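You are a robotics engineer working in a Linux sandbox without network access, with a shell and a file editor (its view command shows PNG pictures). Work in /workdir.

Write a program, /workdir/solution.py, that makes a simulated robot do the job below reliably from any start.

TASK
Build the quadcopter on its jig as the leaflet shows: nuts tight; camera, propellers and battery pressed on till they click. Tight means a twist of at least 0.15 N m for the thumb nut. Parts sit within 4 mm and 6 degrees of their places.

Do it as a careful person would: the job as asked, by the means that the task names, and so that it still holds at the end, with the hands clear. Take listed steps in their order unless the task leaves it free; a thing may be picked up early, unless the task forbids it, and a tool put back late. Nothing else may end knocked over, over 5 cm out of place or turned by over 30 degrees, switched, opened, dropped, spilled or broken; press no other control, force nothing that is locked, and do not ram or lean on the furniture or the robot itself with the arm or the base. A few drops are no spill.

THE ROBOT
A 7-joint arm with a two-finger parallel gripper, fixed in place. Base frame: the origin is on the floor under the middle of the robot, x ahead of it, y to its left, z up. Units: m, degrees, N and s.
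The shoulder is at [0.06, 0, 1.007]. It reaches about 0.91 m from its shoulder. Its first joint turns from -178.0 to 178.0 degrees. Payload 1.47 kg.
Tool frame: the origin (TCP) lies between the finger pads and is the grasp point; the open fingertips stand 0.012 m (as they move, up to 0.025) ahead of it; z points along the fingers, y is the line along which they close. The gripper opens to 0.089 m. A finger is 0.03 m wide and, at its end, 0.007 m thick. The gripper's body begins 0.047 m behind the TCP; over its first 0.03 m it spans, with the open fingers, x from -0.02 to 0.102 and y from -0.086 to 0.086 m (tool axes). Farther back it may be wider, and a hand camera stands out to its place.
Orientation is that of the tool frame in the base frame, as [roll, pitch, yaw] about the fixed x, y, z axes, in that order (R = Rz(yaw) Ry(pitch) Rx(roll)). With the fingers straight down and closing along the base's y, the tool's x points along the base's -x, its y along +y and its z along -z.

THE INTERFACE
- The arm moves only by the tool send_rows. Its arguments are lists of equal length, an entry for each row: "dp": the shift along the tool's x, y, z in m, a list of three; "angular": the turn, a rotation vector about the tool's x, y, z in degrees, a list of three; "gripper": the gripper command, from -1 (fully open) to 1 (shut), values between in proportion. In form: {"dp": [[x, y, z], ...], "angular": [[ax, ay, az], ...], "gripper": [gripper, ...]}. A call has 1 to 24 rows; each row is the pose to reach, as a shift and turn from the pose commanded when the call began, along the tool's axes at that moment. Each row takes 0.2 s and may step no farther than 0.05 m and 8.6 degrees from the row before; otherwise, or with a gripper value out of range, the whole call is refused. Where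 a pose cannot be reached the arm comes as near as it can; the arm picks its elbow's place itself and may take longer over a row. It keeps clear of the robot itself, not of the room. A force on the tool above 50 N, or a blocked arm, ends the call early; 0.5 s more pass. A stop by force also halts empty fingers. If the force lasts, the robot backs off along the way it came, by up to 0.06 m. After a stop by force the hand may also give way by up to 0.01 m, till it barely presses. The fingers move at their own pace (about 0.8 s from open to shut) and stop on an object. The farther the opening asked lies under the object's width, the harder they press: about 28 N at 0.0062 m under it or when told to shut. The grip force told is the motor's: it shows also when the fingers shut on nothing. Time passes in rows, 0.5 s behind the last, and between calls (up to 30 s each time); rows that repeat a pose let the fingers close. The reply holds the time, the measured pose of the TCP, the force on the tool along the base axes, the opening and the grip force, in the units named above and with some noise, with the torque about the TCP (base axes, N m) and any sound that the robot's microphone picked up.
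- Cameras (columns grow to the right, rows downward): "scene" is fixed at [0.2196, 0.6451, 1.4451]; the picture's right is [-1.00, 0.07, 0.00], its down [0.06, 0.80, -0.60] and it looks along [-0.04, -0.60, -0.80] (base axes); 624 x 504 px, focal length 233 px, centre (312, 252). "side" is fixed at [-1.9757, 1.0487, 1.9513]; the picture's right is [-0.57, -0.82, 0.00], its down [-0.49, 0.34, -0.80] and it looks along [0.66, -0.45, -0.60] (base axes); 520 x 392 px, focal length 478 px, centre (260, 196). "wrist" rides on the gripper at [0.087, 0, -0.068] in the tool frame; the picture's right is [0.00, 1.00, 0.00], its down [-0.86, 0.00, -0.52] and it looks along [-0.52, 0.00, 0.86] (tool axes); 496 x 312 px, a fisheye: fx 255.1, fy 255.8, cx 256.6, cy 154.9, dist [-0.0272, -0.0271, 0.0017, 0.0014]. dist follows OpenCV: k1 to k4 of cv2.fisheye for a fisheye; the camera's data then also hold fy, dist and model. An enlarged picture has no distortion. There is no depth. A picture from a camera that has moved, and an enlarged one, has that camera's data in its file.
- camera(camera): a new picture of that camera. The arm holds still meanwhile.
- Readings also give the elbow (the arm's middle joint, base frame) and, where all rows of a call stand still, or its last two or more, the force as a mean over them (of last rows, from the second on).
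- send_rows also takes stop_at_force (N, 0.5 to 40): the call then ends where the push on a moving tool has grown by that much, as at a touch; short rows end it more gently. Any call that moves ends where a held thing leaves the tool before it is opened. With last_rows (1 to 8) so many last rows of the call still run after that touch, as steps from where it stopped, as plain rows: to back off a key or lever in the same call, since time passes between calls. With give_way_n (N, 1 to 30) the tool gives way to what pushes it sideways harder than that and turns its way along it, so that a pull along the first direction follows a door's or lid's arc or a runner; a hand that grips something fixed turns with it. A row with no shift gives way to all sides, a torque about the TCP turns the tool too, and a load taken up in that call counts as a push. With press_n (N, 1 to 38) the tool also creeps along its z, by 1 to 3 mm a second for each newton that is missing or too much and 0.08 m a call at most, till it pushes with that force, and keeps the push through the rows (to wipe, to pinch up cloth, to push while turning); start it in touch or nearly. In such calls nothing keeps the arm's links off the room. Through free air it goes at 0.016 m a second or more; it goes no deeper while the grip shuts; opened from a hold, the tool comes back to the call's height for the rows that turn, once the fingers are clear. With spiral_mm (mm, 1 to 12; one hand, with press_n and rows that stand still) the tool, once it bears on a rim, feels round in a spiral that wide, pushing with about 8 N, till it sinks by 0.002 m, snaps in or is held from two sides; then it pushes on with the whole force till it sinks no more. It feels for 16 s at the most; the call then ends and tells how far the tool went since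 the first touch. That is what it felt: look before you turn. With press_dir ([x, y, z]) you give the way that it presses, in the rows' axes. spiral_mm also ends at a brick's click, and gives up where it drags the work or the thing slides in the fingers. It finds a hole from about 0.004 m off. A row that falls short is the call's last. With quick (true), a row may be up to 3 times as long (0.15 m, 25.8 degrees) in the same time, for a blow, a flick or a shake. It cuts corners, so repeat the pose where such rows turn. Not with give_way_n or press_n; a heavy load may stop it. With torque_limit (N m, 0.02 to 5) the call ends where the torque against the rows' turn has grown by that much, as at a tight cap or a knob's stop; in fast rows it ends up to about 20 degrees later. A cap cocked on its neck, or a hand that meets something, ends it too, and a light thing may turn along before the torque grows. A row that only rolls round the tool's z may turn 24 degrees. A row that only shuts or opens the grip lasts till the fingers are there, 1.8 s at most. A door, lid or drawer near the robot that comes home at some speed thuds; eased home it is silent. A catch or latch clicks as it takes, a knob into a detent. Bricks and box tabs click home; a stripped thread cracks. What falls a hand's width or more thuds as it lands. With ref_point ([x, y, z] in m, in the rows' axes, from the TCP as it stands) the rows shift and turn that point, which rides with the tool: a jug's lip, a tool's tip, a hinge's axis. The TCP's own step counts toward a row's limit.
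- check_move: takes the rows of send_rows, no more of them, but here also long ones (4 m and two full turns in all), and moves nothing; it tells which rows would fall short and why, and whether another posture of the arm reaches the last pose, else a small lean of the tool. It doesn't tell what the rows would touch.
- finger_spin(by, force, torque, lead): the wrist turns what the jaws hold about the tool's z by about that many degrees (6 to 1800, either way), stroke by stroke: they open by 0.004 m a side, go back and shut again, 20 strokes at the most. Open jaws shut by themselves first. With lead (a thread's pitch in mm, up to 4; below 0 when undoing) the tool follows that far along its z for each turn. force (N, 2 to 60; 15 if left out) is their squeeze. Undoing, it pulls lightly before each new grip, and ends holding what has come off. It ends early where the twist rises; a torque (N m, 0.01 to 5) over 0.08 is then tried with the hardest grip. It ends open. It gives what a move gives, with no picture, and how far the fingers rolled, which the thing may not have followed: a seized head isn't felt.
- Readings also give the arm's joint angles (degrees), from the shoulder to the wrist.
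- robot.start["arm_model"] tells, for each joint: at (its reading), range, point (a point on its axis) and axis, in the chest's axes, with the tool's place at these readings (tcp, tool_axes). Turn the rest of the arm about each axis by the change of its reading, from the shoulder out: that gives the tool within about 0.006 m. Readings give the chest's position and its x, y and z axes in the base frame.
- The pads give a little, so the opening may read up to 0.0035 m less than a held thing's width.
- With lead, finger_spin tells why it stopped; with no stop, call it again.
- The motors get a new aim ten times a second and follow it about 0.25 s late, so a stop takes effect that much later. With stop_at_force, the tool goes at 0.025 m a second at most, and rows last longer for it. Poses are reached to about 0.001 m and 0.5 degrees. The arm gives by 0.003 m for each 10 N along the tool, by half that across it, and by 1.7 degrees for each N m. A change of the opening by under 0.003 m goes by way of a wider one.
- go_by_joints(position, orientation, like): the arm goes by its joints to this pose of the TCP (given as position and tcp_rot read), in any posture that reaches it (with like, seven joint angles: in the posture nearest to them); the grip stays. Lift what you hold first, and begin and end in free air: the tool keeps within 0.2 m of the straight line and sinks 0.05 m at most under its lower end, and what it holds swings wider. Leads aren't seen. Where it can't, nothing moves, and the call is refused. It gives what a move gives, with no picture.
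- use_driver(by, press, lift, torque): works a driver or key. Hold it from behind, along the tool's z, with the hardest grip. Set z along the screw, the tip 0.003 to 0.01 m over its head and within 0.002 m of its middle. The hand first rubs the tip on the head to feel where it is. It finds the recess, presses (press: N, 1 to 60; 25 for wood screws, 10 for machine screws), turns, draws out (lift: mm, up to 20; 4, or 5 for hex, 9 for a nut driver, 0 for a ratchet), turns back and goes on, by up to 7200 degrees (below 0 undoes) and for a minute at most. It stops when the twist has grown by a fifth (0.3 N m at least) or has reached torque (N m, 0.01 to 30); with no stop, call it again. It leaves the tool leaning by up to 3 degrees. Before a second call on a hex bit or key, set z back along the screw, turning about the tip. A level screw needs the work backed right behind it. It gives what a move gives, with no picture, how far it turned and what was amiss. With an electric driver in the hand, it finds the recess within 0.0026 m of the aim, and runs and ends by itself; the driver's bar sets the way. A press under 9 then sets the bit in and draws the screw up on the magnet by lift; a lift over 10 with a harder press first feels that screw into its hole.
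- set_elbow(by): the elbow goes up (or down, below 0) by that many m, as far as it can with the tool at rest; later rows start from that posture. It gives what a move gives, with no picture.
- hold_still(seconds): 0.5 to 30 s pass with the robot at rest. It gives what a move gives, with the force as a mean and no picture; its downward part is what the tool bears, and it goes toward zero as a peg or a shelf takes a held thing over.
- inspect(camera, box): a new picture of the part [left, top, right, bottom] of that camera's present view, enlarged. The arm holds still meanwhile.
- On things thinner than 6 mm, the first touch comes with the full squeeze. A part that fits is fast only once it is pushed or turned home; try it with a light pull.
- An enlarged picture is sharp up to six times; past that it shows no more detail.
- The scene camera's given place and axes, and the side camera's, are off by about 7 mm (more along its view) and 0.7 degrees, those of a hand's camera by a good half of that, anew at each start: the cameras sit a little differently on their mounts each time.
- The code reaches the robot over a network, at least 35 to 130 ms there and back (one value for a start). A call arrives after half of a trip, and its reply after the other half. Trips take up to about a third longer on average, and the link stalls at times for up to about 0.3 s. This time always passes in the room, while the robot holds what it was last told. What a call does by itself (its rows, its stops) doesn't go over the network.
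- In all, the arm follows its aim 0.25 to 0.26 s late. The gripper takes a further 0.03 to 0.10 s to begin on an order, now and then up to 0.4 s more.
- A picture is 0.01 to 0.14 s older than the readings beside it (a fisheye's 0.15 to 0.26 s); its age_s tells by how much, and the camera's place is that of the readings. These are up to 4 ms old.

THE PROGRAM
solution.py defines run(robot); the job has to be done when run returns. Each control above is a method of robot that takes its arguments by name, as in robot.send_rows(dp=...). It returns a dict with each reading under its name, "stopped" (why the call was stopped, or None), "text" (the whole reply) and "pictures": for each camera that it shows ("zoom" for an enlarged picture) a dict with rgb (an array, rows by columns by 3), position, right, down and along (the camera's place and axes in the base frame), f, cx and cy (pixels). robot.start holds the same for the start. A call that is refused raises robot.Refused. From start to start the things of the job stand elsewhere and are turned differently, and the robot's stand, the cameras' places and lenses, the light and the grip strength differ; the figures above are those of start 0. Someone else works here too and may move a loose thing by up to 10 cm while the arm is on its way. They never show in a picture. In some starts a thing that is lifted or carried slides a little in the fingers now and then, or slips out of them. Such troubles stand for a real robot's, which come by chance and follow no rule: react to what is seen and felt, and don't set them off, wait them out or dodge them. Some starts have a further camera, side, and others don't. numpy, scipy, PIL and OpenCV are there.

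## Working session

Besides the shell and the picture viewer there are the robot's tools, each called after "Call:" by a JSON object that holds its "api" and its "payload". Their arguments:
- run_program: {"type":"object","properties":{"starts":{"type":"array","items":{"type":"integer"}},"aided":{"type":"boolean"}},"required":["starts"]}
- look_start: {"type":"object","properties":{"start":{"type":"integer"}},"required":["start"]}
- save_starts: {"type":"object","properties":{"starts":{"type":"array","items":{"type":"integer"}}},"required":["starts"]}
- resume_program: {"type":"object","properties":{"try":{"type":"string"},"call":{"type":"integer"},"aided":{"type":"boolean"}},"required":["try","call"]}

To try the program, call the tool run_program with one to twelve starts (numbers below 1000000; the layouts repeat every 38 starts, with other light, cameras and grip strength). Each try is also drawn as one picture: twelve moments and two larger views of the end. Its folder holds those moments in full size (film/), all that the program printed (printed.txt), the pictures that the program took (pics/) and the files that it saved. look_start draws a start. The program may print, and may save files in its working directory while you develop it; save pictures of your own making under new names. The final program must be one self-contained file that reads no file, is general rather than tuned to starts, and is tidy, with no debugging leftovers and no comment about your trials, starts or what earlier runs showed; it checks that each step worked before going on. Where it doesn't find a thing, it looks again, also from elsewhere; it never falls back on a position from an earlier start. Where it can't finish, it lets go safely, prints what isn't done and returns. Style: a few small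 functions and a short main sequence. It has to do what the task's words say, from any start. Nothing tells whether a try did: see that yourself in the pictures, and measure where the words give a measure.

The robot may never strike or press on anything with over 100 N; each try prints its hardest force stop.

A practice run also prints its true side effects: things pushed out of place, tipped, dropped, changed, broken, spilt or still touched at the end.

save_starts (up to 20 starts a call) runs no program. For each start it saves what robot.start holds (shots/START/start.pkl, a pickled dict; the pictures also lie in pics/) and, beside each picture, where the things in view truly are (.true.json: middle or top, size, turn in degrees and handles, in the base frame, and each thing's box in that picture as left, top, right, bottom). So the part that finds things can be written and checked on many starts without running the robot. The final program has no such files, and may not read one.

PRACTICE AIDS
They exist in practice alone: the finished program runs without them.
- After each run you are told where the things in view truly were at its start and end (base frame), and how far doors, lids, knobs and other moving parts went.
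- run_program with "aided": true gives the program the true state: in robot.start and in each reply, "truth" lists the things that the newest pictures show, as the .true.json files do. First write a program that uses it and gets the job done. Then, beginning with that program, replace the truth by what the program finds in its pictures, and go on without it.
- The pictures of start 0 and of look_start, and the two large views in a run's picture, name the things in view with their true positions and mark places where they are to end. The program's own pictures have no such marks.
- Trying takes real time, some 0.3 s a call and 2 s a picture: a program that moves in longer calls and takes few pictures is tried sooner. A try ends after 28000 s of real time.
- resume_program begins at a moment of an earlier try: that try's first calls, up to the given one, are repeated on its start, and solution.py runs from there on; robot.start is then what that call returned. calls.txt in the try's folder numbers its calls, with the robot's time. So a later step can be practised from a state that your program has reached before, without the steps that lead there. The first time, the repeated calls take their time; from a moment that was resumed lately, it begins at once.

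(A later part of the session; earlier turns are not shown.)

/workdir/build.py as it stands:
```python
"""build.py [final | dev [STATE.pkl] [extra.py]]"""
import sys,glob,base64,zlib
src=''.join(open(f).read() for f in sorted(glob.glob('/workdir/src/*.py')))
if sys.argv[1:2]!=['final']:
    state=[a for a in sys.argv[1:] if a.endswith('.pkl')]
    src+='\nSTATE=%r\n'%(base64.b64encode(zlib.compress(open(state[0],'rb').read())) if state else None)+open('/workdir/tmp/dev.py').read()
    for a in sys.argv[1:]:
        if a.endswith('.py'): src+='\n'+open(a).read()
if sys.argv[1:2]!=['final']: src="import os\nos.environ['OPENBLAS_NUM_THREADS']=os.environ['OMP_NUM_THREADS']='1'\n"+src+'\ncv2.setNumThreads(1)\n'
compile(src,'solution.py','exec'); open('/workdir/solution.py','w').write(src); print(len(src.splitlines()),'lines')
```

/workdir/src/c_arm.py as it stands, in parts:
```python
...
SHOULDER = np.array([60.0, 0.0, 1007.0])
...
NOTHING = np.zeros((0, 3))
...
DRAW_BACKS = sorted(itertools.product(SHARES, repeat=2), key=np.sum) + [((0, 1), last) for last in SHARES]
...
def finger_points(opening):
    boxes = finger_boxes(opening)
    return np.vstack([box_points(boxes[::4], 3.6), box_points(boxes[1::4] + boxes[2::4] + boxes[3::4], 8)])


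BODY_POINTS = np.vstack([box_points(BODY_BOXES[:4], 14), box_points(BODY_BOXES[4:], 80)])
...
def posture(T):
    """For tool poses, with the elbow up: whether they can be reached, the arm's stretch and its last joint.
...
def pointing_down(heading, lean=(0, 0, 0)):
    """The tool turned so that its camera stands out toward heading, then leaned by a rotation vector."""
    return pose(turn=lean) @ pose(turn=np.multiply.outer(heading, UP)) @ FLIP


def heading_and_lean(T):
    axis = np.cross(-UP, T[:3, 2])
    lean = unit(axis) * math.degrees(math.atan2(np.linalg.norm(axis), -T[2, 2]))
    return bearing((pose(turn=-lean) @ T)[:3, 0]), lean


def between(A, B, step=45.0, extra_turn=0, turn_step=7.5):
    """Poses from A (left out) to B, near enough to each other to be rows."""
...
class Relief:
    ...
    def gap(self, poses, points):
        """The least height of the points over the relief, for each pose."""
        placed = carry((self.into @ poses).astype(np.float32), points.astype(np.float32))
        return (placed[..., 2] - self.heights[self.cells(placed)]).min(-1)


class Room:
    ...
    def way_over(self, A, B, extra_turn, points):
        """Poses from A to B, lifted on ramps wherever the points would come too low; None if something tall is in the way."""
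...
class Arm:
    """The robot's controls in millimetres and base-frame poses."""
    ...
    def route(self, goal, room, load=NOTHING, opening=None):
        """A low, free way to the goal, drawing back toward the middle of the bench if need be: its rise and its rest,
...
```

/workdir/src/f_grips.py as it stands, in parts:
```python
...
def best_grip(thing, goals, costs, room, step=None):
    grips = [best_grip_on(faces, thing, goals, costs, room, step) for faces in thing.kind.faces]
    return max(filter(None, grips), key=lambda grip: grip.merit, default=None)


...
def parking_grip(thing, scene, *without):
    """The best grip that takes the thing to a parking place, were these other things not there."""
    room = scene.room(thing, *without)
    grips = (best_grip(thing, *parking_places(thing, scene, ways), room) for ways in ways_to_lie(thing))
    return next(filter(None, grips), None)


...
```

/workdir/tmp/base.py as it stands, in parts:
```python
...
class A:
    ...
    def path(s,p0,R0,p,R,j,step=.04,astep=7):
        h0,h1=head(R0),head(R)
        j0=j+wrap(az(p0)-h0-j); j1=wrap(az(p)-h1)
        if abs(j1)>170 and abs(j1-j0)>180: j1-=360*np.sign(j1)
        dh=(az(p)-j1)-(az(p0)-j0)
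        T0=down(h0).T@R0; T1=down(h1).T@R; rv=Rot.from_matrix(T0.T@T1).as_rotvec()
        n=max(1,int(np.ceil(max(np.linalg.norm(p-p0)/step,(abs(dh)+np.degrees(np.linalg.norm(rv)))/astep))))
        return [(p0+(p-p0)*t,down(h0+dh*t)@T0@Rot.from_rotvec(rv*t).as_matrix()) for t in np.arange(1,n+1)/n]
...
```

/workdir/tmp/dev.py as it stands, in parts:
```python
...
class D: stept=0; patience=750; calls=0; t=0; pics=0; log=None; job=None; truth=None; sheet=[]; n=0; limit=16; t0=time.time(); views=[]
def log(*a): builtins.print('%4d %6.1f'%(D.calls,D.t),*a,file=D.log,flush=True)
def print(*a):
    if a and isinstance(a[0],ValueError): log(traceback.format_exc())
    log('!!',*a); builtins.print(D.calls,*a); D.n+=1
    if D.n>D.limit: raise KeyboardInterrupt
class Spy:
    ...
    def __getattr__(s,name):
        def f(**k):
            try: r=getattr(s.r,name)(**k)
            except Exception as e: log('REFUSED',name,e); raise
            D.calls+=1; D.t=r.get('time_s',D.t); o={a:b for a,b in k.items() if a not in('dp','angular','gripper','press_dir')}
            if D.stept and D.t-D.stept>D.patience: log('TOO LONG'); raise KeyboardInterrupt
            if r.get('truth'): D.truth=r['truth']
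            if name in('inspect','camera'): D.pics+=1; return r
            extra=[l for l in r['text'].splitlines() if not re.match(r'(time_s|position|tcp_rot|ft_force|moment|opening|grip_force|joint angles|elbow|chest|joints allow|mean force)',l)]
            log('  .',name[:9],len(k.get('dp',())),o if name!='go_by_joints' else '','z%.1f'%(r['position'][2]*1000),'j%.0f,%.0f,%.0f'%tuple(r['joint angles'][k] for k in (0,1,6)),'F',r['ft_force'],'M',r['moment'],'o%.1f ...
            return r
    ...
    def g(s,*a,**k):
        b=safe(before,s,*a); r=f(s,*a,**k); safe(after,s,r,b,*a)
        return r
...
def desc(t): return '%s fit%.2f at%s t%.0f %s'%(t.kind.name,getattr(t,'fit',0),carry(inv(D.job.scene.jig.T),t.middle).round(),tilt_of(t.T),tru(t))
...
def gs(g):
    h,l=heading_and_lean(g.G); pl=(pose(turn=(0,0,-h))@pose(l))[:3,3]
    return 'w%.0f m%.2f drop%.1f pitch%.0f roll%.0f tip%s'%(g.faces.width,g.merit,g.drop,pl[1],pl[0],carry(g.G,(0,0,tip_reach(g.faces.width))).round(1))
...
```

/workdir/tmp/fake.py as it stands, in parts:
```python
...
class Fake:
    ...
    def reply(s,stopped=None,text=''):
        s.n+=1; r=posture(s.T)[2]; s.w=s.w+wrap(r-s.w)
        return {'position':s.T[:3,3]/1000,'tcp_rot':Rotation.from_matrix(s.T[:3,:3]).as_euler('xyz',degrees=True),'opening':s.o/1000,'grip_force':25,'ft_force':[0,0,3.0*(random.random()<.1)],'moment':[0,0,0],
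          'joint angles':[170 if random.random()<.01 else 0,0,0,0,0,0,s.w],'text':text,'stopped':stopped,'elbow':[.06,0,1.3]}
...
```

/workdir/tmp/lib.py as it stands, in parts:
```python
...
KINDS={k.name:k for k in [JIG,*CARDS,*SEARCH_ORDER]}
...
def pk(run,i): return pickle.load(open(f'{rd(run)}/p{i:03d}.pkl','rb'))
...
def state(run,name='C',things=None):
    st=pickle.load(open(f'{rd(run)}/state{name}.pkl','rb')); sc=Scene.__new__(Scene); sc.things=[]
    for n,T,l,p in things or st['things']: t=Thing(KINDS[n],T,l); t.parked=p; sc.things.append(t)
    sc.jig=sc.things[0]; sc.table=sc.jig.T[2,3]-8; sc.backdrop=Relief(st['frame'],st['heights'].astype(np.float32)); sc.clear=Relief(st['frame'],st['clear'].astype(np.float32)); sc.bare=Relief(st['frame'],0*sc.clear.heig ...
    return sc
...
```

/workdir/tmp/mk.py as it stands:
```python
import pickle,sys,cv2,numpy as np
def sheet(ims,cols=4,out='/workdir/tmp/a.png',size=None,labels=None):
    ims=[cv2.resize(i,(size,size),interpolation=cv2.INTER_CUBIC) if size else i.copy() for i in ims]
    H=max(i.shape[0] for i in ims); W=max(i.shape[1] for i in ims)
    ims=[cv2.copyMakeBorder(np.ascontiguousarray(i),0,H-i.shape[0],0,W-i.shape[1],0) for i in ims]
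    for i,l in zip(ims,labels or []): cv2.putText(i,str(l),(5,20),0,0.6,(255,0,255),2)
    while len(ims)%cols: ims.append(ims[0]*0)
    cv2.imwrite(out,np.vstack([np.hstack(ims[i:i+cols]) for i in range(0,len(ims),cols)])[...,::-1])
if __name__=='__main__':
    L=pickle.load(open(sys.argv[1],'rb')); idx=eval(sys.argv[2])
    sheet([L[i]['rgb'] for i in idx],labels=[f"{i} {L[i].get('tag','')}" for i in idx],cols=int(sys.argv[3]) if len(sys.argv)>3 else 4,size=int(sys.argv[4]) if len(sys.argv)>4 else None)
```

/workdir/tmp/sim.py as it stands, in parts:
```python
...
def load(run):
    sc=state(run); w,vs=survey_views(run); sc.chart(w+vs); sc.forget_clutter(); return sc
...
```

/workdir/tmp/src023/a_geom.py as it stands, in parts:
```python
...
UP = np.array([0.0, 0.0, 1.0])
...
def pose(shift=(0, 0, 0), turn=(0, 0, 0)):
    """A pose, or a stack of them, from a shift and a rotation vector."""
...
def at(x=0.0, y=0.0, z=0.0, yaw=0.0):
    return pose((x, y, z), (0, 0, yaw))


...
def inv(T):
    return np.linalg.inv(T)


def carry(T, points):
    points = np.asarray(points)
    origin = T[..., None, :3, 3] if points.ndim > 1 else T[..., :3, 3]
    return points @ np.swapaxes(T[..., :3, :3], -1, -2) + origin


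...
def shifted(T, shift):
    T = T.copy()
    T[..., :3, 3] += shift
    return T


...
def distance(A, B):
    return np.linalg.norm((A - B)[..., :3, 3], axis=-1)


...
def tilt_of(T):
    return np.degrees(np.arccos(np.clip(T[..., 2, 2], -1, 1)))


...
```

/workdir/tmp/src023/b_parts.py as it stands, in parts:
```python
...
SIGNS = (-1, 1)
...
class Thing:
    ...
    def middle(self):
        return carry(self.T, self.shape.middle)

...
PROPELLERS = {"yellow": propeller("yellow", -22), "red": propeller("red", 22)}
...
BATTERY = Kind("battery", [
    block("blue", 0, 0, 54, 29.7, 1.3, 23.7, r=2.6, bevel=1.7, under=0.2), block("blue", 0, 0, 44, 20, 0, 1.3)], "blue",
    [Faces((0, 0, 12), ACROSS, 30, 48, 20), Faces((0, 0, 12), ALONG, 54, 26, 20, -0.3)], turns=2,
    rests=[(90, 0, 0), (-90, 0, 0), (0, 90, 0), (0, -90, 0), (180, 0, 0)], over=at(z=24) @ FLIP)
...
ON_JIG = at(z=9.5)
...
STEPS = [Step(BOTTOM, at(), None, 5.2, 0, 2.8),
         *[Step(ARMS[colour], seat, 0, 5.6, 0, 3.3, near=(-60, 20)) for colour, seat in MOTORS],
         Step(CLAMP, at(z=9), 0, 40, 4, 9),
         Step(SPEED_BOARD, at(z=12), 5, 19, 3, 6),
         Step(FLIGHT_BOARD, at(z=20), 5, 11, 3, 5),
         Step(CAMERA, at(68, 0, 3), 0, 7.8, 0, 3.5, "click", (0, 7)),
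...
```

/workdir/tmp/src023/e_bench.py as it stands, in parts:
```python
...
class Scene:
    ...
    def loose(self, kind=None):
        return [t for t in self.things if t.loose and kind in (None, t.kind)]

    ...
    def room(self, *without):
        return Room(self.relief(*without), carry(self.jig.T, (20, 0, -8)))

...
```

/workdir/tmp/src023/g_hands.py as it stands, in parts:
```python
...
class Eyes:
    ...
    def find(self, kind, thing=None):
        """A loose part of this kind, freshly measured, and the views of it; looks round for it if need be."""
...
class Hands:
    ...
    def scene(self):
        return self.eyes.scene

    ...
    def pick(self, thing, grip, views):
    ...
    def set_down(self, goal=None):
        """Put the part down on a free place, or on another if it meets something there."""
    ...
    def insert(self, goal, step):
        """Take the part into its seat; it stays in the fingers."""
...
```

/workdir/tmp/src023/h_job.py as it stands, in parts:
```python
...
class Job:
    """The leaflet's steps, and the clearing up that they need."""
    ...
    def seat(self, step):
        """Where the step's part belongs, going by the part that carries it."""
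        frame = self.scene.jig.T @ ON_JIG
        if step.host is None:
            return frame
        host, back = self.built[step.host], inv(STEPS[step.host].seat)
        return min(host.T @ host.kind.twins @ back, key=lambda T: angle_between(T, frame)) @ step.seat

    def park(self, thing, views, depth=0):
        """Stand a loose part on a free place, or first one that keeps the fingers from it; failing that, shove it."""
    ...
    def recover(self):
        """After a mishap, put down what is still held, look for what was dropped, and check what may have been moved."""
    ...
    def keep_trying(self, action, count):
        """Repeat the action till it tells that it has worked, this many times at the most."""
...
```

```bash
cd /workdir && cat > tmp/exp2.py <<'E'
D.limit=30
def attempt(f):
    D.stept=D.t
    try: return f()
    except Trouble as e: log('TROUBLE',e)
def far(t): return np.linalg.norm((t.middle-SHOULDER)[:2])
def _run(robot):
    job=Job(robot); job.keep_trying(job.eyes.survey,3)
    t=max(job.scene.loose(),key=far)
    for _ in range(5):
        attempt(job.recover); r=attempt(lambda:job.eyes.find(t.kind,t))
        if not r: continue
        t=r[0]; log('FAR %.0f'%far(t),desc(t))
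        if far(t)<650: break
        attempt(lambda:job.park(*r)); log('JOINTS',job.arm.reply['joint angles'])
    Y=PROPELLERS['yellow']
    def lay(job,kind,turns,thing=None):
        global ways_to_lie
        old=ways_to_lie
        def ways(thing):
            w=pose(turn=turns); lowest=carry(w,kind.shape.corners)[...,2].min(1)
            yield shifted(w,-carry(w,kind.shape.middle)*[1,1,0]-np.outer(lowest,UP))
        job.recover()
        thing,views=job.eyes.find(kind,thing); ways_to_lie=ways
        try: g=parking_grip(thing,job.scene)
        finally: ways_to_lie=old
        log('LAY',kind.name,turns,g and gs(g))
        if not g: return None
        job.hands.pick(thing,g,views); job.hands.set_down(g.goal); D.stept=D.t
        return thing
    def upright(kind,t):
        for _ in range(5):
            job.recover(); t,v=job.eyes.find(kind,t); D.stept=D.t
            if tilt_of(t.T)<20: return log('UPRIGHT',desc(t))
            attempt(lambda:job.park(t,v))
    for kind in PROPELLERS.values():
        t=attempt(lambda:lay(job,kind,[(0,s*a,0) for s in SIGNS for a in (105,112)]))
        if t: attempt(lambda:upright(kind,t))
    attempt(lambda:lay(job,BATTERY,[(90,0,0),(-90,0,0)])); t=attempt(lambda:lay(job,BATTERY,[(180,0,0)])); attempt(lambda:upright(BATTERY,t))
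E
sed -i "s/'j%.0f,%.0f,%.0f'%tuple(r\['joint angles'\]\[k\] for k in (0,1,6))/'j'+','.join('%.0f'%a for a in r['joint angles'])/" tmp/dev.py; python build.py dev tmp/exp2.py
```

```text
2195 lines
```

Call:
{"api": "run_program", "payload": {"starts": [26,49,64], "aided": true}}

```text
start 26: the program ran to its end; ended at 276 s after 148 calls; force stops 0; side effects: none; picture: runs/024_start26/film.png
truly, at the start (base frame, m): bottom plate middle [0.481, 0.481, 0.77], turned 75.0 degrees; red motor arm middle [0.349, 0.649, 0.755], turned 150.0 degrees; yellow motor arm middle [0.26, 0.529, 0.765], turned 71.0 degrees; yellow motor arm middle [0.204, 0.626, 0.761], turned 29.0 degrees; red motor arm middle [0.281, 0.342, 0.76], turned -58.0 degrees; spacer sleeve middle [0.336, 0.192, 0.752], turned -47.0 degrees; spacer sleeve middle [0.413, 0.079, 0.752], turned 11.0 degrees; clamp plate middle [0.633, 0.292, 0.766], turned 123.0 degrees; speed controller board middle [0.466, 0.253, 0.756], turned -45.0 degrees; flight controller board middle [0.512, 0.198, 0.756], turned -45.0 degrees; top plate middle [0.67, 0.219, 0.759], turned -45.0 degrees; red propeller middle [0.155, 0.705, 0.75], turned -64.0 degrees; yellow propeller middle [0.016, 0.519, 0.746], turned 9.0 degrees; yellow propeller middle [0.37, 0.795, 0.744], turned -51.0 degrees; red propeller middle [0.097, 0.394, 0.744], turned 131.0 degrees; thumb nut middle [0.532, 0.12, 0.752], turned -73.0 degrees
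truly, at the end (base frame, m): bottom plate middle [0.481, 0.481, 0.77], turned 75.0 degrees; red motor arm middle [0.349, 0.649, 0.755], turned 150.0 degrees; yellow motor arm middle [0.263, 0.528, 0.764], turned 75.0 degrees; yellow motor arm middle [0.182, 0.605, 0.761], turned 27.0 degrees; red motor arm middle [0.281, 0.342, 0.76], turned -58.0 degrees; spacer sleeve middle [0.336, 0.192, 0.752], turned -47.0 degrees; spacer sleeve middle [0.413, 0.079, 0.752], turned 11.0 degrees; clamp plate middle [0.633, 0.292, 0.766], turned 123.0 degrees; speed controller board middle [0.466, 0.253, 0.756], turned -45.0 degrees; flight controller board middle [0.512, 0.198, 0.756], turned -45.0 degrees; top plate middle [0.67, 0.219, 0.759], turned -45.0 degrees; red propeller middle [0.155, 0.705, 0.75], turned -64.0 degrees; yellow propeller middle [0.016, 0.519, 0.746], turned 10.0 degrees; yellow propeller middle [0.223, 0.541, 0.754], turned -179.0 degrees; red propeller middle [0.097, 0.394, 0.744], turned 131.0 degrees; thumb nut middle [0.532, 0.12, 0.752], turned -73.0 degrees

start 49: the program ran to its end; ended at 336 s after 179 calls; force stops 0; side effects: none; picture: runs/024_start49/film.png
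truly, at the start (base frame, m): bottom plate middle [0.606, 0.238, 0.779], turned -46.0 degrees; red motor arm middle [0.228, 0.595, 0.761], turned 157.0 degrees; yellow motor arm middle [0.537, 0.423, 0.76], turned 90.0 degrees; yellow motor arm middle [0.513, 0.657, 0.755], turned 122.0 degrees; red motor arm middle [0.192, 0.414, 0.761], turned -85.0 degrees; spacer sleeve middle [0.331, 0.217, 0.752], turned -2.0 degrees; spacer sleeve middle [0.379, 0.326, 0.76], turned -102.0 degrees; clamp plate middle [0.666, 0.176, 0.766], turned -46.0 degrees; speed controller board middle [0.518, 0.155, 0.756], turned -46.0 degrees; flight controller board middle [0.564, 0.099, 0.756], turned -46.0 degrees; top plate middle [0.722, 0.119, 0.759], turned -46.0 degrees; red propeller middle [0.136, 0.444, 0.75], turned 31.0 degrees; yellow propeller middle [0.471, 0.447, 0.752], turned -9.0 degrees; yellow propeller middle [0.581, 0.353, 0.747], turned 5.0 degrees; red propeller middle [0.497, 0.731, 0.744], turned -131.0 degrees; thumb nut middle [0.715, 0.002, 0.746], turned 146.0 degrees
truly, at the end (base frame, m): bottom plate middle [0.606, 0.238, 0.779], turned -46.0 degrees; red motor arm middle [0.228, 0.595, 0.761], turned 157.0 degrees; yellow motor arm middle [0.537, 0.423, 0.76], turned 90.0 degrees; yellow motor arm middle [0.513, 0.657, 0.755], turned 122.0 degrees; red motor arm middle [0.192, 0.414, 0.761], turned -85.0 degrees; spacer sleeve middle [0.331, 0.217, 0.752], turned -2.0 degrees; spacer sleeve middle [0.379, 0.326, 0.76], turned -102.0 degrees; clamp plate middle [0.666, 0.176, 0.766], turned -46.0 degrees; speed controller board middle [0.518, 0.155, 0.756], turned -46.0 degrees; flight controller board middle [0.564, 0.099, 0.756], turned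 -46.0 degrees; top plate middle [0.722, 0.119, 0.759], turned -46.0 degrees; red propeller middle [0.136, 0.444, 0.75], turned 31.0 degrees; yellow propeller middle [0.471, 0.447, 0.752], turned -9.0 degrees; yellow propeller middle [0.581, 0.353, 0.747], turned 5.0 degrees; red propeller middle [0.321, 0.512, 0.75], turned 58.0 degrees; thumb nut middle [0.715, 0.002, 0.746], turned 146.0 degrees

start 64: the program ran to its end; ended at 402 s after 213 calls; force stops 0; side effects: none; picture: runs/024_start64/film.png
truly, at the start (base frame, m): bottom plate middle [0.481, 0.481, 0.77], turned 75.0 degrees; red motor arm middle [0.349, 0.649, 0.755], turned 150.0 degrees; yellow motor arm middle [0.26, 0.529, 0.765], turned 71.0 degrees; yellow motor arm middle [0.204, 0.626, 0.761], turned 29.0 degrees; red motor arm middle [0.281, 0.342, 0.76], turned -58.0 degrees; spacer sleeve middle [0.336, 0.192, 0.752], turned -47.0 degrees; spacer sleeve middle [0.413, 0.079, 0.752], turned 11.0 degrees; clamp plate middle [0.633, 0.292, 0.766], turned 123.0 degrees; speed controller board middle [0.466, 0.253, 0.756], turned -45.0 degrees; flight controller board middle [0.512, 0.198, 0.756], turned -45.0 degrees; top plate middle [0.67, 0.219, 0.759], turned -45.0 degrees; red propeller middle [0.155, 0.705, 0.75], turned -64.0 degrees; yellow propeller middle [0.016, 0.519, 0.746], turned 9.0 degrees; yellow propeller middle [0.37, 0.795, 0.744], turned -51.0 degrees; red propeller middle [0.097, 0.394, 0.744], turned 131.0 degrees; thumb nut middle [0.532, 0.12, 0.752], turned -73.0 degrees
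truly, at the end (base frame, m): bottom plate middle [0.481, 0.481, 0.77], turned 75.0 degrees; red motor arm middle [0.349, 0.649, 0.755], turned 150.0 degrees; yellow motor arm middle [0.26, 0.529, 0.764], turned 71.0 degrees; yellow motor arm middle [0.204, 0.626, 0.761], turned 29.0 degrees; red motor arm middle [0.281, 0.342, 0.76], turned -58.0 degrees; spacer sleeve middle [0.336, 0.192, 0.752], turned -47.0 degrees; spacer sleeve middle [0.413, 0.079, 0.752], turned 11.0 degrees; clamp plate middle [0.633, 0.292, 0.766], turned 123.0 degrees; speed controller board middle [0.466, 0.253, 0.756], turned -45.0 degrees; flight controller board middle [0.512, 0.198, 0.756], turned -45.0 degrees; top plate middle [0.67, 0.219, 0.759], turned -45.0 degrees; red propeller middle [0.154, 0.533, 0.751], turned -167.0 degrees; yellow propeller middle [0.016, 0.519, 0.746], turned 10.0 degrees; yellow propeller middle [0.155, 0.5, 0.75], turned -25.0 degrees; red propeller middle [0.097, 0.394, 0.744], turned 131.0 degrees; thumb nut middle [0.532, 0.12, 0.752], turned -73.0 degrees
```

```bash
cd /workdir && for s in 26 49 64; do echo == $s; tmp/lg 024_start$s 170 | sed -n '/CLEAR/,$p' | grep -vE 'confirm True|  left |^ *[0-9]+ +[0-9.]+ held' | tail -n +2; done; sed -n '/SHOVE/,/JOINTS/p' runs/024_start26/out.txt | cut -c1-200 | head -20
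```

```text
== 26
  62  115.6 find yellow propeller fit1.05 at[-262. -297.   -3.] t0 TRUE d[ 0.   0.1 -1.1] t0 y-0 [29, 30]
  62  115.6 FAR 853 yellow propeller fit1.05 at[-262. -297.   -3.] t0 TRUE d[ 0.   0.1 -1.1] t0 y-0
  62  115.6 SHOVE yellow propeller fit1.05 at[-262. -297.   -3.] t0 TRUE d[ 0.   0.1 -1.1] t0 y-0 [-52.76 -39.65   0.  ] (np.float64(31.826082420687385), array([ 39.53, -
  69  132.7 JOINTS [57.2, 60.6, 13.1, 71.5, -50.2, 8.2, 74.8]
  74  141.3 find yellow propeller fit1.07 at[-205. -308.   -4.] t1 TRUE d[-0.4 -0.1 -0. ] t0 y-1 [31, 32]
  74  141.3 FAR 806 yellow propeller fit1.07 at[-205. -308.   -4.] t1 TRUE d[-0.4 -0.1 -0. ] t0 y-1
  74  141.3 SHOVE yellow propeller fit1.07 at[-205. -308.   -4.] t1 TRUE d[-0.4 -0.1 -0. ] t0 y-1 [-51.46 -41.33   0.  ] (np.float64(13.435850434663418), array([ 29.31, -
  81  158.3 JOINTS [55.3, 56.5, 22.7, 75.9, -42.1, 22.7, 85.1]
  86  166.1 find yellow propeller fit1.06 at[-141. -312.   -4.] t1 TRUE d[-0.3 -0.3 -0.2] t0 y-0 [33, 34]
  86  166.1 FAR 751 yellow propeller fit1.06 at[-141. -312.   -4.] t1 TRUE d[-0.3 -0.3 -0.2] t0 y-0
  86  166.1 pick yellow propeller w14 m-0.52 drop0.3 pitch6 roll7 tip[-0.1  0.1  3.7] to [  32. -248.   -2.]
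  99  189.0 parked yellow propeller fit1.06 at[  32. -248.    3.] t0 TRUE d[ 0.8  0.9 -0.8] t0 y0
  99  189.0 JOINTS [38.1, 38.4, 40.3, 102.3, -19.4, 49.1, 55.3]
 104  195.9    + found yellow motor arm fit0.79 at[   5. -294.   15.] t2 TRUE d[-0.2 -0.  -1.8] t0 y0
 104  195.9    - lost yellow motor arm fit0.91 at[ -26. -294.   13.] t1 
 104  195.9 find yellow propeller fit1.05 at[  31. -248.    2.] t0 TRUE d[ 0.2  0.5 -0.4] t0 y0 [37, 38]
 104  195.9 FAR 570 yellow propeller fit1.05 at[  31. -248.    2.] t0 TRUE d[ 0.2  0.5 -0.4] t0 y0
 108  203.6 find yellow propeller fit1.05 at[  31. -248.    2.] t0 TRUE d[ 0.4  0.4 -0.2] t0 y-0 [39, 40]
 108  203.6 LAY yellow propeller [(0, -105, 0), (0, -112, 0), (0, 105, 0), (0, 112, 0)] w14 m-3.99 drop0.0 pitch-55 roll0 tip[-8.2  0.  13.8]
 108  203.6 pick yellow propeller w14 m-3.99 drop0.0 pitch-55 roll0 tip[-8.2  0.  13.8] to [  47. -251.   46.]
 123  230.4 parked yellow propeller fit1.05 at[  44. -248.   45.] t105 
 132  247.7 find yellow propeller fit1.01 at[  21. -220.    7.] t12 TRUE d[ 0.   0.2 -0.9] t10 y-0 [45, 46]
 132  247.7 UPRIGHT yellow propeller fit1.01 at[  21. -220.    7.] t12 TRUE d[ 0.   0.2 -0.9] t10 y-0
 136  255.1 find red propeller fit1.06 at[ -47. -384.    2.] t0 TRUE d[-0.5  0.3 -0.3] t0 y1 [47, 48]
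 136  255.1 LAY red propeller [(0, -105, 0), (0, -112, 0), (0, 105, 0), (0, 112, 0)] None
 140  263.0 find battery fit1.00 at[-146.  142.   10.] t0  [49, 50]
 140  263.0 LAY battery [(90, 0, 0), (-90, 0, 0)] None
 144  269.6 find battery fit1.03 at[-146.  142.   10.] t0  [51, 52]
 144  269.6 LAY battery [(180, 0, 0)] None
 148  276.1 find battery fit1.04 at[-146.  142.   10.] t0  [53, 54]
 148  276.1 UPRIGHT battery fit1.04 at[-146.  142.   10.] t0 
 148  276.1 END real 264 cpu 44
== 49
  67  124.2 find red propeller fit1.06 at[-308. -261.   -4.] t1 TRUE d[-0.1 -0.3 -0.4] t0 y1 [30, 31]
  67  124.2 FAR 852 red propeller fit1.06 at[-308. -261.   -4.] t1 TRUE d[-0.1 -0.3 -0.4] t0 y1
  67  124.2 pick red propeller w14 m-1.52 drop0.0 pitch-45 roll0 tip[ 8.8  0.  13.2] to [  20. -236.   -2.]
  81  150.8 parked red propeller fit1.06 at[  20. -236.    2.] t0 TRUE d[1.6 1.1 0.2] t0 y0
  81  150.8 JOINTS [73.9, 54.6, 9.0, 67.1, -33.7, 97.0, 149.1]
  86  156.9 find red propeller fit1.05 at[  18. -236.    2.] t0 TRUE d[ 0.6 -0.1 -0.4] t0 y0 [34, 35]
  86  156.9 FAR 532 red propeller fit1.05 at[  18. -236.    2.] t0 TRUE d[ 0.6 -0.1 -0.4] t0 y0
  90  163.3 find yellow propeller fit1.04 at[-88. -78.   5.] t0 TRUE d[ 0.5  0.3 -1.2] t0 y-1 [36, 37]
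  90  163.3 LAY yellow propeller [(0, -105, 0), (0, -112, 0), (0, 105, 0), (0, 112, 0)] None
  94  170.1 find red propeller fit1.06 at[  19. -236.    2.] t1 TRUE d[ 0.5  0.1 -0.4] t0 y0 [38, 39]
  94  170.1 LAY red propeller [(0, -105, 0), (0, -112, 0), (0, 105, 0), (0, 112, 0)] w14 m-3.83 drop0.0 pitch-55 roll0 tip[-9.2  0.  13.1]
  94  170.1 pick red propeller w14 m-3.83 drop0.0 pitch-55 roll0 tip[-9.2  0.  13.1] to [  21. -228.   45.]
 112  204.4 parked red propeller fit1.06 at[  20. -224.   44.] t105 
 121  221.3 find red propeller fit0.95 at[   4. -190.    5.] t86 TRUE d[0.4 0.1 0.2] t88 y1 [44, 45]
 121  221.3 pick red propeller w8 m-1.38 drop1.0 pitch0 roll-83 tip[-0.  -0.4  4.2] to [  23. -261.    2.]
 135  246.8 parked red propeller fit0.95 at[  20. -260.    5.] t45 TRUE d[ 5.5  1.1 -0.5] t90 y-6
 140  255.7 find red propeller fit0.87 at[  15. -257.    4.] t90 TRUE d[ 0.2 -0.2  0.7] t90 y-1 [48, 49]
 140  255.7 pick red propeller w8 m-1.41 drop1.0 pitch0 roll-90 tip[-0.  -2.4  4.2] to [ -29. -233.    2.]
 154  286.3 parked red propeller fit0.87 at[ -28. -236.    5.] t45 TRUE d[ 4.6 -3.8 -3.5] t0 y-2
 159  295.0 find red propeller fit1.06 at[ -29. -230.    3.] t0 TRUE d[ 0.1 -0.3 -1.2] t0 y1 [52, 53]
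 159  295.0 UPRIGHT red propeller fit1.06 at[ -29. -230.    3.] t0 TRUE d[ 0.1 -0.3 -1.2] t0 y1
 163  302.5 find battery fit0.99 at[ 93. 299.  10.] t1  [54, 55]
 163  302.5 LAY battery [(90, 0, 0), (-90, 0, 0)] w54 m-3.20 drop0.0 pitch28 roll0 tip[-0.  -2.5 16.7]
 163  302.5 pick battery w54 m-3.20 drop0.0 pitch28 roll0 tip[-0.  -2.5 16.7] to [ -31. -153.   12.]
 166  311.3 confirm False 56 [-0.  0. -0.] [-0. -0.  0.]
 166  311.3 TROUBLE the battery has moved
 175  327.0 find battery fit0.94 at[139. 339.   9.] t4  [59, 60]
 175  327.0 LAY battery [(180, 0, 0)] None
 179  335.7 find battery fit0.98 at[139. 338.  10.] t0  [61, 62]
 179  335.7 UPRIGHT battery fit0.98 at[139. 338.  10.] t0 
 179  335.7 END real 339 cpu 44
== 64
  62  114.2 find yellow propeller fit1.05 at[-264. -295.   -3.] t0 TRUE d[ 0.5 -0.3 -1. ] t0 y-1 [29, 30]
  62  114.2 FAR 853 yellow propeller fit1.05 at[-264. -295.   -3.] t0 TRUE d[ 0.5 -0.3 -1. ] t0 y-1
  62  114.2 SHOVE yellow propeller fit1.05 at[-264. -295.   -3.] t0 TRUE d[ 0.5 -0.3 -1. ] t0 y-1 [-64.96 -11.64   0.  ] (np.float64(88.5101235742603), array([ 40.56, -18
  69  133.2 JOINTS [46.7, 70.3, 36.9, 61.9, -78.8, 21.0, 26.9]
  80  149.1 find yellow propeller fit1.04 at[-264. -298.   -4.] t0 TRUE d[ 0.2  0.  -0.6] t0 y-1 [33, 34]
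  80  149.1 FAR 854 yellow propeller fit1.04 at[-264. -298.   -4.] t0 TRUE d[ 0.2  0.  -0.6] t0 y-1
  80  149.1 SHOVE yellow propeller fit1.04 at[-264. -298.   -4.] t0 TRUE d[ 0.2  0.  -0.6] t0 y-1 [ 38.89 -53.33   0.  ] (np.float64(36.2600298481726), array([ 43.45, -15
  87  167.8 JOINTS [61.7, 61.8, 6.1, 72.9, -4.5, -0.7, 30.4]
  96  179.6 find yellow propeller fit1.04 at[-266. -286.   -3.] t0 TRUE d[ 0.1  0.4 -1.2] t0 y-1 [37, 38]
  96  179.6 FAR 851 yellow propeller fit1.04 at[-266. -286.   -3.] t0 TRUE d[ 0.1  0.4 -1.2] t0 y-1
  96  179.6 SHOVE yellow propeller fit1.04 at[-266. -286.   -3.] t0 TRUE d[ 0.1  0.4 -1.2] t0 y-1 [-47.49 -45.84   0.  ] (np.float64(66.71995769622671), array([ 40.69, -1
 103  199.4 JOINTS [66.1, 59.2, 0.8, 75.9, -21.0, 0.7, 20.6]
 108  206.3 find yellow propeller fit1.01 at[-247. -292.   -3.] t0 TRUE d[ 0.6 -0.4 -1.2] t0 y-1 [39, 40]
 108  206.3 FAR 836 yellow propeller fit1.01 at[-247. -292.   -3.] t0 TRUE d[ 0.6 -0.4 -1.2] t0 y-1
 108  206.3 pick yellow propeller w14 m-1.26 drop0.8 pitch-36 roll-0 tip[-7.9  0.   8.7] to [  56. -248.   -3.]
 122  228.2 parked yellow propeller fit1.01 at[  56. -248.    1.] t0 TRUE d[-0.1  0.2  0.5] t0 y-0
 122  228.2 JOINTS [125.7, 26.6, -43.4, 128.0, -40.6, 17.4, 97.1]
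 127  235.5 find yellow propeller fit1.06 at[  56. -249.    2.] t1 TRUE d[ 0.3 -0.3 -0.4] t0 y-0 [43, 44]
 127  235.5 FAR 548 yellow propeller fit1.06 at[  56. -249.    2.] t1 TRUE d[ 0.3 -0.3 -0.4] t0 y-0
 131  243.4 find yellow propeller fit1.05 at[  56. -249.    2.] t1 TRUE d[ 0.2 -0.4 -0.4] t0 y-0 [45, 46]
 131  243.4 LAY yellow propeller [(0, -105, 0), (0, -112, 0), (0, 105, 0), (0, 112, 0)] w14 m-3.86 drop0.0 pitch-55 roll0 tip[ 9.2  0.  13.1]
 131  243.4 pick yellow propeller w14 m-3.86 drop0.0 pitch-55 roll0 tip[ 9.2  0.  13.1] to [  43. -244.   45.]
 144  269.1 parked yellow propeller fit1.05 at[  44. -248.   44.] t105 
 153  286.1 find yellow propeller fit0.95 at[  31. -299.    5.] t88 TRUE d[ 0.5 -0.3 -0.2] t88 y1 [51, 52]
 153  286.1 pick yellow propeller w8 m-1.72 drop0.7 pitch0 roll-83 tip[-0.  -1.2  4.4] to [ 101. -237.    2.]
 167  314.1 parked yellow propeller fit0.95 at[ 104. -236.    5.] t45 TRUE d[ 3.3  4.7 -3.2] t0 y-8
 172  325.3 find yellow propeller fit1.06 at[  98. -237.    2.] t1 TRUE d[-0.  -0.4 -0.3] t0 y-1 [55, 56]
 172  325.3 UPRIGHT yellow propeller fit1.06 at[  98. -237.    2.] t1 TRUE d[-0.  -0.4 -0.3] t0 y-1
 176  332.5 find red propeller fit1.06 at[ -49. -384.    3.] t1 TRUE d[-0.   0.  -1.1] t0 y1 [57, 58]
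 176  332.5 LAY red propeller [(0, -105, 0), (0, -112, 0), (0, 105, 0), (0, 112, 0)] w14 m-4.01 drop0.0 pitch-55 roll0 tip[ 9.2  0.  13.1]
 176  332.5 pick red propeller w14 m-4.01 drop0.0 pitch-55 roll0 tip[ 9.2  0.  13.1] to [  28. -259.   45.]
 192  363.3 parked red propeller fit1.06 at[  32. -260.   44.] t105 
 201  380.4 find red propeller fit1.06 at[  74. -263.    3.] t5 TRUE d[ 0.4  0.4 -0.3] t4 y0 [63, 64]
 201  380.4 UPRIGHT red propeller fit1.06 at[  74. -263.    3.] t5 TRUE d[ 0.4  0.4 -0.3] t4 y0
 205  388.7 find battery fit1.01 at[-145.  143.   10.] t2  [65, 66]
 205  388.7 LAY battery [(90, 0, 0), (-90, 0, 0)] None
 209  395.6 find battery fit1.04 at[-145.  142.   11.] t3  [67, 68]
 209  395.6 LAY battery [(180, 0, 0)] None
 213  402.2 find battery fit1.03 at[-145.  143.   10.] t0  [69, 70]
 213  402.2 UPRIGHT battery fit1.03 at[-145.  143.   10.] t0 
 213  402.2 END real 386 cpu 54
  62  115.6 SHOVE yellow propeller fit1.05 at[-262. -297.   -3.] t0 TRUE d[ 0.   0.1 -1.1] t0 y-0 [-52.76 -39.65   0.  ] (np.float64(31.826082420687385), array([ 39.53, -16.86,   0.  ]))
  63  118.7   . send_rows 1 {} z822.9 j75,57,4,68,-60,29,79 F [-0.3, -0.8, -1.8] M [0.05, -0.1, 0.01] o88.9 g0  
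  64  121.0   . send_rows 8 {} z802.6 j56,76,23,46,-41,20,55 F [0.4, -0.8, -0.6] M [0.02, -0.03, 0.0] o0.0 g14  
  65  123.1   . send_rows 7 {'stop_at_force': 3} z778.7 j56,78,22,45,-41,18,56 F [0.4, 0.3, -0.9] M [0.05, 0.03, 0.03] o0.0 g14  
  66  126.0   . send_rows 12 {'stop_at_force': 3} z768.9 j57,80,22,43,-41,18,55 F [0.0, -0.3, -0.5] M [0.03, -0.01, 0.0] o0.0 g15  
  66  126.0    left 0.3
  67  126.8   . send_rows 1 {} z768.9 j57,80,22,43,-41,18,55 F [-0.3, -0.3, 0.0] M [-0.01, 0.0, -0.01] o0.0 g14  
  68  130.8   . send_rows 17 {'stop_at_force': 6} z770.4 j60,63,9,71,-52,5,79 F [1.8, 0.7, 3.7] M [0.04, -0.05, -0.02] o0.0 g14  
  69  132.7   . send_rows 7 {} z800.1 j57,61,13,72,-50,8,75 F [-0.6, 0.2, -0.8] M [-0.02, 0.0, -0.01] o0.0 g14  
  69  132.7 JOINTS [57.2, 60.6, 13.1, 71.5, -50.2, 8.2, 74.8]
  74  141.3 SHOVE yellow propeller fit1.07 at[-205. -308.   -4.] t1 TRUE d[-0.4 -0.1 -0. ] t0 y-1 [-51.46 -41.33   0.  ] (np.float64(13.435850434663418), array([ 29.31, -10.65,   0.  ]))
  75  144.5   . send_rows 1 {} z823.6 j81,62,7,57,-59,48,90 F [-0.2, 0.9, -1.3] M [0.05, -0.08, -0.01] o88.8 g0  
  76  146.9   . send_rows 9 {} z801.0 j57,70,26,52,-36,33,73 F [-0.2, -0.3, 0.7] M [-0.01, 0.02, -0.03] o0.2 g17  
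  77  148.8   . send_rows 7 {'stop_at_force': 3} z776.4 j58,72,25,52,-36,30,73 F [-0.3, -0.3, 0.0] M [-0.02, 0.01, 0.0] o0.2 g17  
  78  151.6   . send_rows 11 {'stop_at_force': 3} z768.4 j58,73,24,51,-37,30,73 F [-0.8, -0.5, -0.3] M [0.0, -0.01, -0.03] o0.2 g17  
  78  151.6    left 0.6
  79  152.4   . send_rows 1 {} z769.4 j58,73,24,51,-36,30,73 F [-0.3, -0.3, 0.0] M [0.01, -0.02, 0.02] o0.2 g17  
  80  156.3   . send_rows 17 {'stop_at_force': 6} z769.4 j57,59,20,77,-44,19,88 F [-0.4, 0.3, 0.3] M [0.01, 0.0, 0.02] o0.2 g16  
  81  158.3   . send_rows 7 {} z799.3 j55,56,23,76,-42,23,85 F [0.0, 0.4, -0.2] M [-0.03, 0.02, -0.03] o0.2 g17  
  81  158.3 JOINTS [55.3, 56.5, 22.7, 75.9, -42.1, 22.7, 85.1]
```

```bash
cd /workdir && sed -n '/SHOVE/,/JOINTS/p' runs/024_start64/out.txt | cut -c1-190 | head -32; for r in 23 24 84; do echo == $r; grep -B7 -A3 'no free way' runs/023_start$r/out.txt | cut -c1-150; done
```

```text
  62  114.2 SHOVE yellow propeller fit1.05 at[-264. -295.   -3.] t0 TRUE d[ 0.5 -0.3 -1. ] t0 y-1 [-64.96 -11.64   0.  ] (np.float64(88.5101235742603), array([ 40.56, -18.09,   0.  ]))
  63  118.2   . send_rows 1 {} z823.5 j62,60,28,67,-83,40,85 F [0.3, 0.0, 0.0] M [0.02, -0.01, -0.01] o88.6 g0  
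  64  121.7   . send_rows 11 {} z801.4 j48,81,42,44,-68,25,7 F [-0.2, 0.7, 0.4] M [-0.01, -0.02, 0.06] o0.0 g23  
  65  123.5   . send_rows 6 {'stop_at_force': 3} z778.5 j48,83,41,44,-68,23,7 F [1.1, -0.3, -0.2] M [-0.02, 0.0, -0.01] o0.0 g23  
  66  126.5   . send_rows 12 {'stop_at_force': 3} z770.6 j49,84,41,42,-68,23,6 F [-0.2, -0.6, 0.4] M [0.01, -0.01, -0.02] o0.0 g23  
  66  126.5    left 1.6
  67  127.3   . send_rows 1 {} z771.9 j49,84,41,42,-68,23,6 F [0.5, 0.8, 0.0] M [0.01, -0.01, 0.01] o0.0 g23  
  68  131.2   . send_rows 17 {'stop_at_force': 6} z771.5 j48,73,35,60,-82,19,31 F [0.6, 1.7, 0.8] M [-0.01, -0.03, -0.03] o0.0 g23  
  69  133.2   . send_rows 7 {} z800.9 j47,70,37,62,-79,21,27 F [0.1, -0.3, -0.3] M [0.04, 0.03, 0.0] o0.0 g23  
  69  133.2 JOINTS [46.7, 70.3, 36.9, 61.9, -78.8, 21.0, 26.9]
  80  149.1 SHOVE yellow propeller fit1.04 at[-264. -298.   -4.] t0 TRUE d[ 0.2  0.  -0.6] t0 y-1 [ 38.89 -53.33   0.  ] (np.float64(36.2600298481726), array([ 43.45, -15.9 ,   0.  ]))
  81  152.9   . send_rows 1 {} z825.9 j98,60,-30,73,-11,18,54 F [0.1, -0.7, 0.7] M [-0.02, 0.03, 0.0] o88.3 g0  
  82  155.7   . send_rows 7 {} z799.1 j69,69,1,58,-3,6,35 F [-0.2, -0.1, 0.2] M [-0.01, 0.0, 0.0] o0.3 g22  
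  83  158.2   . send_rows 6 {'stop_at_force': 3} z777.0 j69,73,1,56,-3,5,36 F [-0.8, -0.5, 0.4] M [0.0, 0.01, -0.04] o0.3 g22  
  84  161.0   . send_rows 11 {'stop_at_force': 3} z768.2 j69,74,1,54,-3,5,36 F [0.2, 0.5, 0.1] M [-0.04, 0.02, 0.01] o0.3 g23  
  84  161.0    left -1.3
  85  161.8   . send_rows 1 {} z768.9 j69,74,1,54,-3,5,36 F [-0.7, -0.2, -0.1] M [-0.02, -0.01, 0.03] o0.3 g23  
  86  165.8   . send_rows 17 {'stop_at_force': 6} z769.1 j61,65,7,72,-5,-3,30 F [0.3, 0.1, -0.5] M [0.0, -0.01, 0.03] o0.3 g23  
  87  167.8   . send_rows 7 {} z799.3 j62,62,6,73,-4,-1,30 F [0.5, 0.7, 1.2] M [-0.01, -0.01, 0.02] o0.3 g23  
  87  167.8 JOINTS [61.7, 61.8, 6.1, 72.9, -4.5, -0.7, 30.4]
  96  179.6 SHOVE yellow propeller fit1.04 at[-266. -286.   -3.] t0 TRUE d[ 0.1  0.4 -1.2] t0 y-1 [-47.49 -45.84   0.  ] (np.float64(66.71995769622671), array([ 40.69, -17.4 ,   0.  ]))
  97  184.3   . send_rows 1 {} z826.6 j94,58,-26,75,-21,16,60 F [0.2, 0.4, 0.8] M [-0.04, -0.03, 0.02] o89.2 g0  
  98  188.1   . send_rows 8 {} z800.0 j62,74,10,47,-20,15,11 F [-0.5, -0.2, -1.1] M [0.01, 0.0, 0.02] o0.0 g19  
  99  189.9   . send_rows 6 {'stop_at_force': 3} z775.5 j62,78,9,45,-20,14,11 F [0.0, -0.1, -0.2] M [-0.02, 0.0, -0.02] o0.0 g18  
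 100  192.6   . send_rows 11 {'stop_at_force': 3} z767.8 j62,79,9,44,-19,14,11 F [1.2, -0.2, 1.3] M [-0.02, -0.02, 0.0] o0.0 g19  
 100  192.6    left -0.5
 101  193.4   . send_rows 1 {} z767.8 j62,79,9,44,-19,14,11 F [0.0, -0.2, 0.4] M [0.0, -0.06, 0.02] o0.0 g19  
 102  197.4   . send_rows 17 {'stop_at_force': 6} z767.6 j68,62,-2,76,-21,-3,22 F [0.0, 0.8, -0.5] M [-0.02, 0.0, 0.02] o0.0 g19  
 103  199.4   . send_rows 7 {} z797.5 j66,59,1,76,-21,1,21 F [-0.4, -1.2, 0.1] M [-0.02, -0.02, 0.0] o0.0 g19  
 103  199.4 JOINTS [66.1, 59.2, 0.8, 75.9, -21.0, 0.7, 20.6]
== 23
 400  664.3 confirm True 111 [0.03 0.06 0.01] [ 0.1 -0.1  0. ]
 401  665.6   . send_rows 3 {'stop_at_force': 5} z801.3 j33,23,110 F [0.4, 1.2, 0.6] M [0.02, 0.0, -0.02] o26.8 g0  
 402  666.7   . send_rows 3 {'stop_at_force': 5} z792.8 j33,25,109 F [0.8, -0.2, 0.8] M [0.02, 0.01, 0.03] o26.8 g0  
 403  669.3   . send_rows 10 {'stop_at_force': 3} z779.3 j32,28,107 F [-0.2, 0.2, 0.4] M [0.01, 0.05, -0.03] o26.8 g0  
 403  669.3    left -0.2
 404  670.5   . send_rows 2 {} z779.4 j32,28,107 F [0.0, -0.7, 0.8] M [0.03, -0.04, -0.01] o19.2 g28  
 405  671.9   . send_rows 4 {} z790.3 j33,26,110 F [0.6, -0.1, 0.0] M [0.01, 0.01, 0.0] o19.2 g28  
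 405  671.9 !! there is no free way for the arm
 406  679.1   . send_rows 20 {} z790.2 j86,48,116 F [-0.3, 0.1, 0.0] M [0.0, 0.0, 0.0] o19.2 g28  
 407  680.5   . set_elbow 0 {'by': 0.3} z790.7 j57,31,138 F [0.7, -0.3, 0.6] M [-0.01, -0.02, 0.0] o19.2 g28  out of reach, approached as far as the a
 408  681.7   . send_rows 3 {} z787.7 j57,32,138 F [-0.7, -0.2, -0.4] M [0.01, 0.02, 0.06] o19.2 g28  
== 24
  88  163.9 confirm True 36 [-0.03 -0.26  0.3 ] [-0.1  0.3  0.1]
  89  165.2   . send_rows 3 {'stop_at_force': 5} z793.1 j31,49,-102 F [-1.0, 0.1, -0.8] M [0.02, 0.04, -0.02] o22.1 g0  
  90  166.4   . send_rows 3 {'stop_at_force': 5} z785.0 j31,50,-102 F [0.2, 0.0, -0.7] M [-0.03, -0.03, 0.02] o22.1 g0  
  91  168.9   . send_rows 10 {'stop_at_force': 3} z770.9 j31,50,-101 F [0.3, 0.8, 0.0] M [0.02, -0.01, 0.0] o22.1 g0  
  91  168.9    left 0.4
  92  170.1   . send_rows 2 {} z771.2 j31,50,-101 F [0.0, -0.1, 0.4] M [0.0, -0.03, 0.0] o13.1 g28  
  93  171.4   . send_rows 4 {} z784.4 j31,49,-102 F [-0.7, 0.1, -0.3] M [-0.01, -0.01, 0.0] o13.1 g28  
  93  171.4 !! there is no free way for the arm
  94  178.5   . send_rows 22 {} z812.8 j21,19,28 F [0.7, -0.2, -0.8] M [-0.02, -0.02, -0.03] o13.1 g28  
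  95  183.5   . send_rows 22 {} z812.1 j17,15,134 F [0.4, 0.3, -0.8] M [0.01, 0.02, -0.01] o13.1 g28  
  96  185.0   . send_rows 5 {} z788.1 j16,18,137 F [-0.5, -0.3, 0.0] M [0.01, -0.03, 0.01] o13.1 g28  
== 84
 760 1294.7 confirm True 160 [-0.08 -0.06 -0.06] [-0.2  0.2  0. ]
 761 1296.1   . send_rows 3 {'stop_at_force': 5} z800.8 j33,10,-60 F [-0.3, 0.0, -0.2] M [0.0, 0.01, 0.02] o61.8 g0  
 762 1297.2   . send_rows 3 {'stop_at_force': 5} z791.8 j32,12,-61 F [-0.9, -0.1, 0.1] M [0.03, -0.03, 0.0] o61.8 g0  
 763 1299.8   . send_rows 10 {'stop_at_force': 3} z777.2 j31,15,-61 F [0.2, -0.1, -0.3] M [0.02, 0.02, 0.01] o61.8 g0  
 763 1299.8    left -0.8
 764 1301.2   . send_rows 2 {} z777.4 j31,15,-61 F [-0.3, 0.6, 0.5] M [-0.04, 0.01, -0.01] o56.2 g28  
 765 1302.4   . send_rows 3 {} z788.9 j31,12,-61 F [0.1, 0.0, -1.3] M [0.01, 0.0, 0.02] o56.2 g28  
 765 1302.4 !! there is no free way for the arm
 766 1306.4   . send_rows 7 {} z790.3 j46,29,-49 F [1.0, 0.0, -0.4] M [0.03, 0.01, 0.0] o56.2 g28  
 767 1306.4 held 161 1.73  | 0.24 d[0. 0. 0.] r[ 0.1  0.  -0.1] | 0.64 d[ 0.2 -0.6  1.6] r[ 6.2  3.4 -1.3] 
 768 1309.3   . send_rows 11 {'stop_at_force': 2.5} z776.2 j50,30,-42 F [0.7, -0.2, -0.2] M [-0.01, 0.01, 0.0] o56.2 g28 STOP row 10: touch 
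```

```bash
cd /workdir && for r in 23 24 84; do tmp/lg 023_start$r | grep -B5 'no free way' | grep -E 'find|pick'; done; cat > tmp/rt3.py <<'E'
import sys; sys.path.insert(0,'/workdir/tmp')
from lib import *
import collections
def why(self,goal,room,load=NOTHING,opening=None):
        fingers = [finger_points(round(width))[::2] for width in np.linspace(self.opening, opening or self.opening, 3)]
        before, after, points = (np.vstack([BODY_POINTS, load[::2], *some]) for some in (fingers[:1], fingers[2:], fingers))
        C=collections.Counter()
        def drawn_back(T, inward, straighten):
            heading, lean = heading_and_lean(T)
            T = shifted(pointing_down(heading, lean * (1 - straighten)), T[:3, 3] + (room.middle - T[:3, 3]) * [inward, inward, 0])
            return shifted(T, UP * max(0, room.middle[2] + (40 if len(load) else 58) - carry(T, points)[:, 2].min()))
        for (first, last), extra in itertools.product(DRAW_BACKS, (0, -360, 360)):
            way = room.way_over(drawn_back(self.T, *first), drawn_back(goal, *last), extra, points)
            if not way: C[extra,'noway']+=1; continue
            rise, rest = between(self.T, way[0]), [T for pair in zip(way, [*way[1:], goal]) for T in between(*pair, 48, 0, 8)]
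            fine, stretch, rolls = posture(np.array(rise + rest))
            rolls = np.unwrap(rolls, period=360)
            rolls += 360 * round((self.wrist - rolls[0]) / 360)
            C[(extra,)+tuple(int(x) for x in (np.abs(rolls).max() < max(186, abs(rolls[0]) + 3),stretch.max() < 645,(fine | (stretch > 600))[2:].all(),(not first[0] or room.near.gap(np.array(between(self.T, way[0], 6, 0, 2)), before).min() > -1),(not last[0] or room.near.gap(np.array(between(way[-1], goal, 6, 0, 2)), after).min() > -1)))]+=1
        return C
for run,pic,st,name,n in (('023_start23',111,'08','camera',8),('023_start24',36,'00','yellow propeller',None),('023_start84',160,'18','battery',18)):
    d=pk(run,pic); sc=state(run,st,d['things']); t=min(sc.loose(KINDS[name]),key=lambda t:distance(t.T,d['tool']))
    G=inv(t.T)@d['tool']@at(z=32); arm=Arm.__new__(Arm); arm.T=shifted(t.T@G,12*UP); arm.opening=19; arm.wrist=posture(arm.T)[2]
    print(run,posture(arm.T),heading_and_lean(arm.T))
    for k in range(1 if n else 6):
        if n: goals=sc.jig.T@ON_JIG@STEPS[n].seat@t.kind.twins; g=best_grip(t,goals,np.zeros(len(goals)),sc.room(t),STEPS[n]); above=STEPS[n].guided+7
        else: g=parking_grip(t,sc); above=14
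        arm.T=shifted(t.T@g.G,12*UP); arm.wrist=posture(arm.T)[2]; arm.opening=g.faces.width
        goal=shifted(g.goal,above*UP)@g.G; load=carry(inv(g.G),t.shape.skin)
        print(' ',gs(g),np.array(posture(arm.T)),np.array(posture(goal)),heading_and_lean(goal),bool(arm.route(goal,sc.room(t),load)))
        if not arm.route(goal,sc.room(t),load): print('   ',why(arm,goal,sc.room(t),load).most_common(9))
E
python tmp/rt3.py
```

```text
 395  651.8 find camera fit0.85 at[ 56. 269.  11.] t91  [109, 110]
 395  651.8 pick camera w19 m-0.81 drop1.0 pitch-68 roll-3 tip[ 2.3 -0.3 10.9] to [ 68. 294.   0.]
  85  154.3 find yellow propeller fit1.02 at[-104.  -59.   -2.] t25  [34, 35]
  85  154.3 pick yellow propeller w14 m-0.49 drop0.1 pitch12 roll-7 tip[8.9 0.1 5.6] to [ 80. 316.  -3.]
 758 1291.4 find battery fit1.02 at[182. 382.   8.] t21  [158, 159]
 758 1291.4 pick battery w54 m-0.13 drop0.0 pitch36 roll-6 tip[-0.1  0.6 12.8] to [ 92. 328.  -3.]
023_start23 (np.True_, np.float64(418.4871833143212), np.float64(116.08332058976812)) (np.float64(-152.5261486701262), array([ 16.68, -17.09,   0.  ]))Traceback (most recent call last):
  File "/workdir/tmp/rt3.py", line 28, in <module>
    arm.T=shifted(t.T@g.G,12*UP); arm.wrist=posture(arm.T)[2]; arm.opening=g.faces.width
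                      ^^^
AttributeError: 'NoneType' object has no attribute 'G'
```

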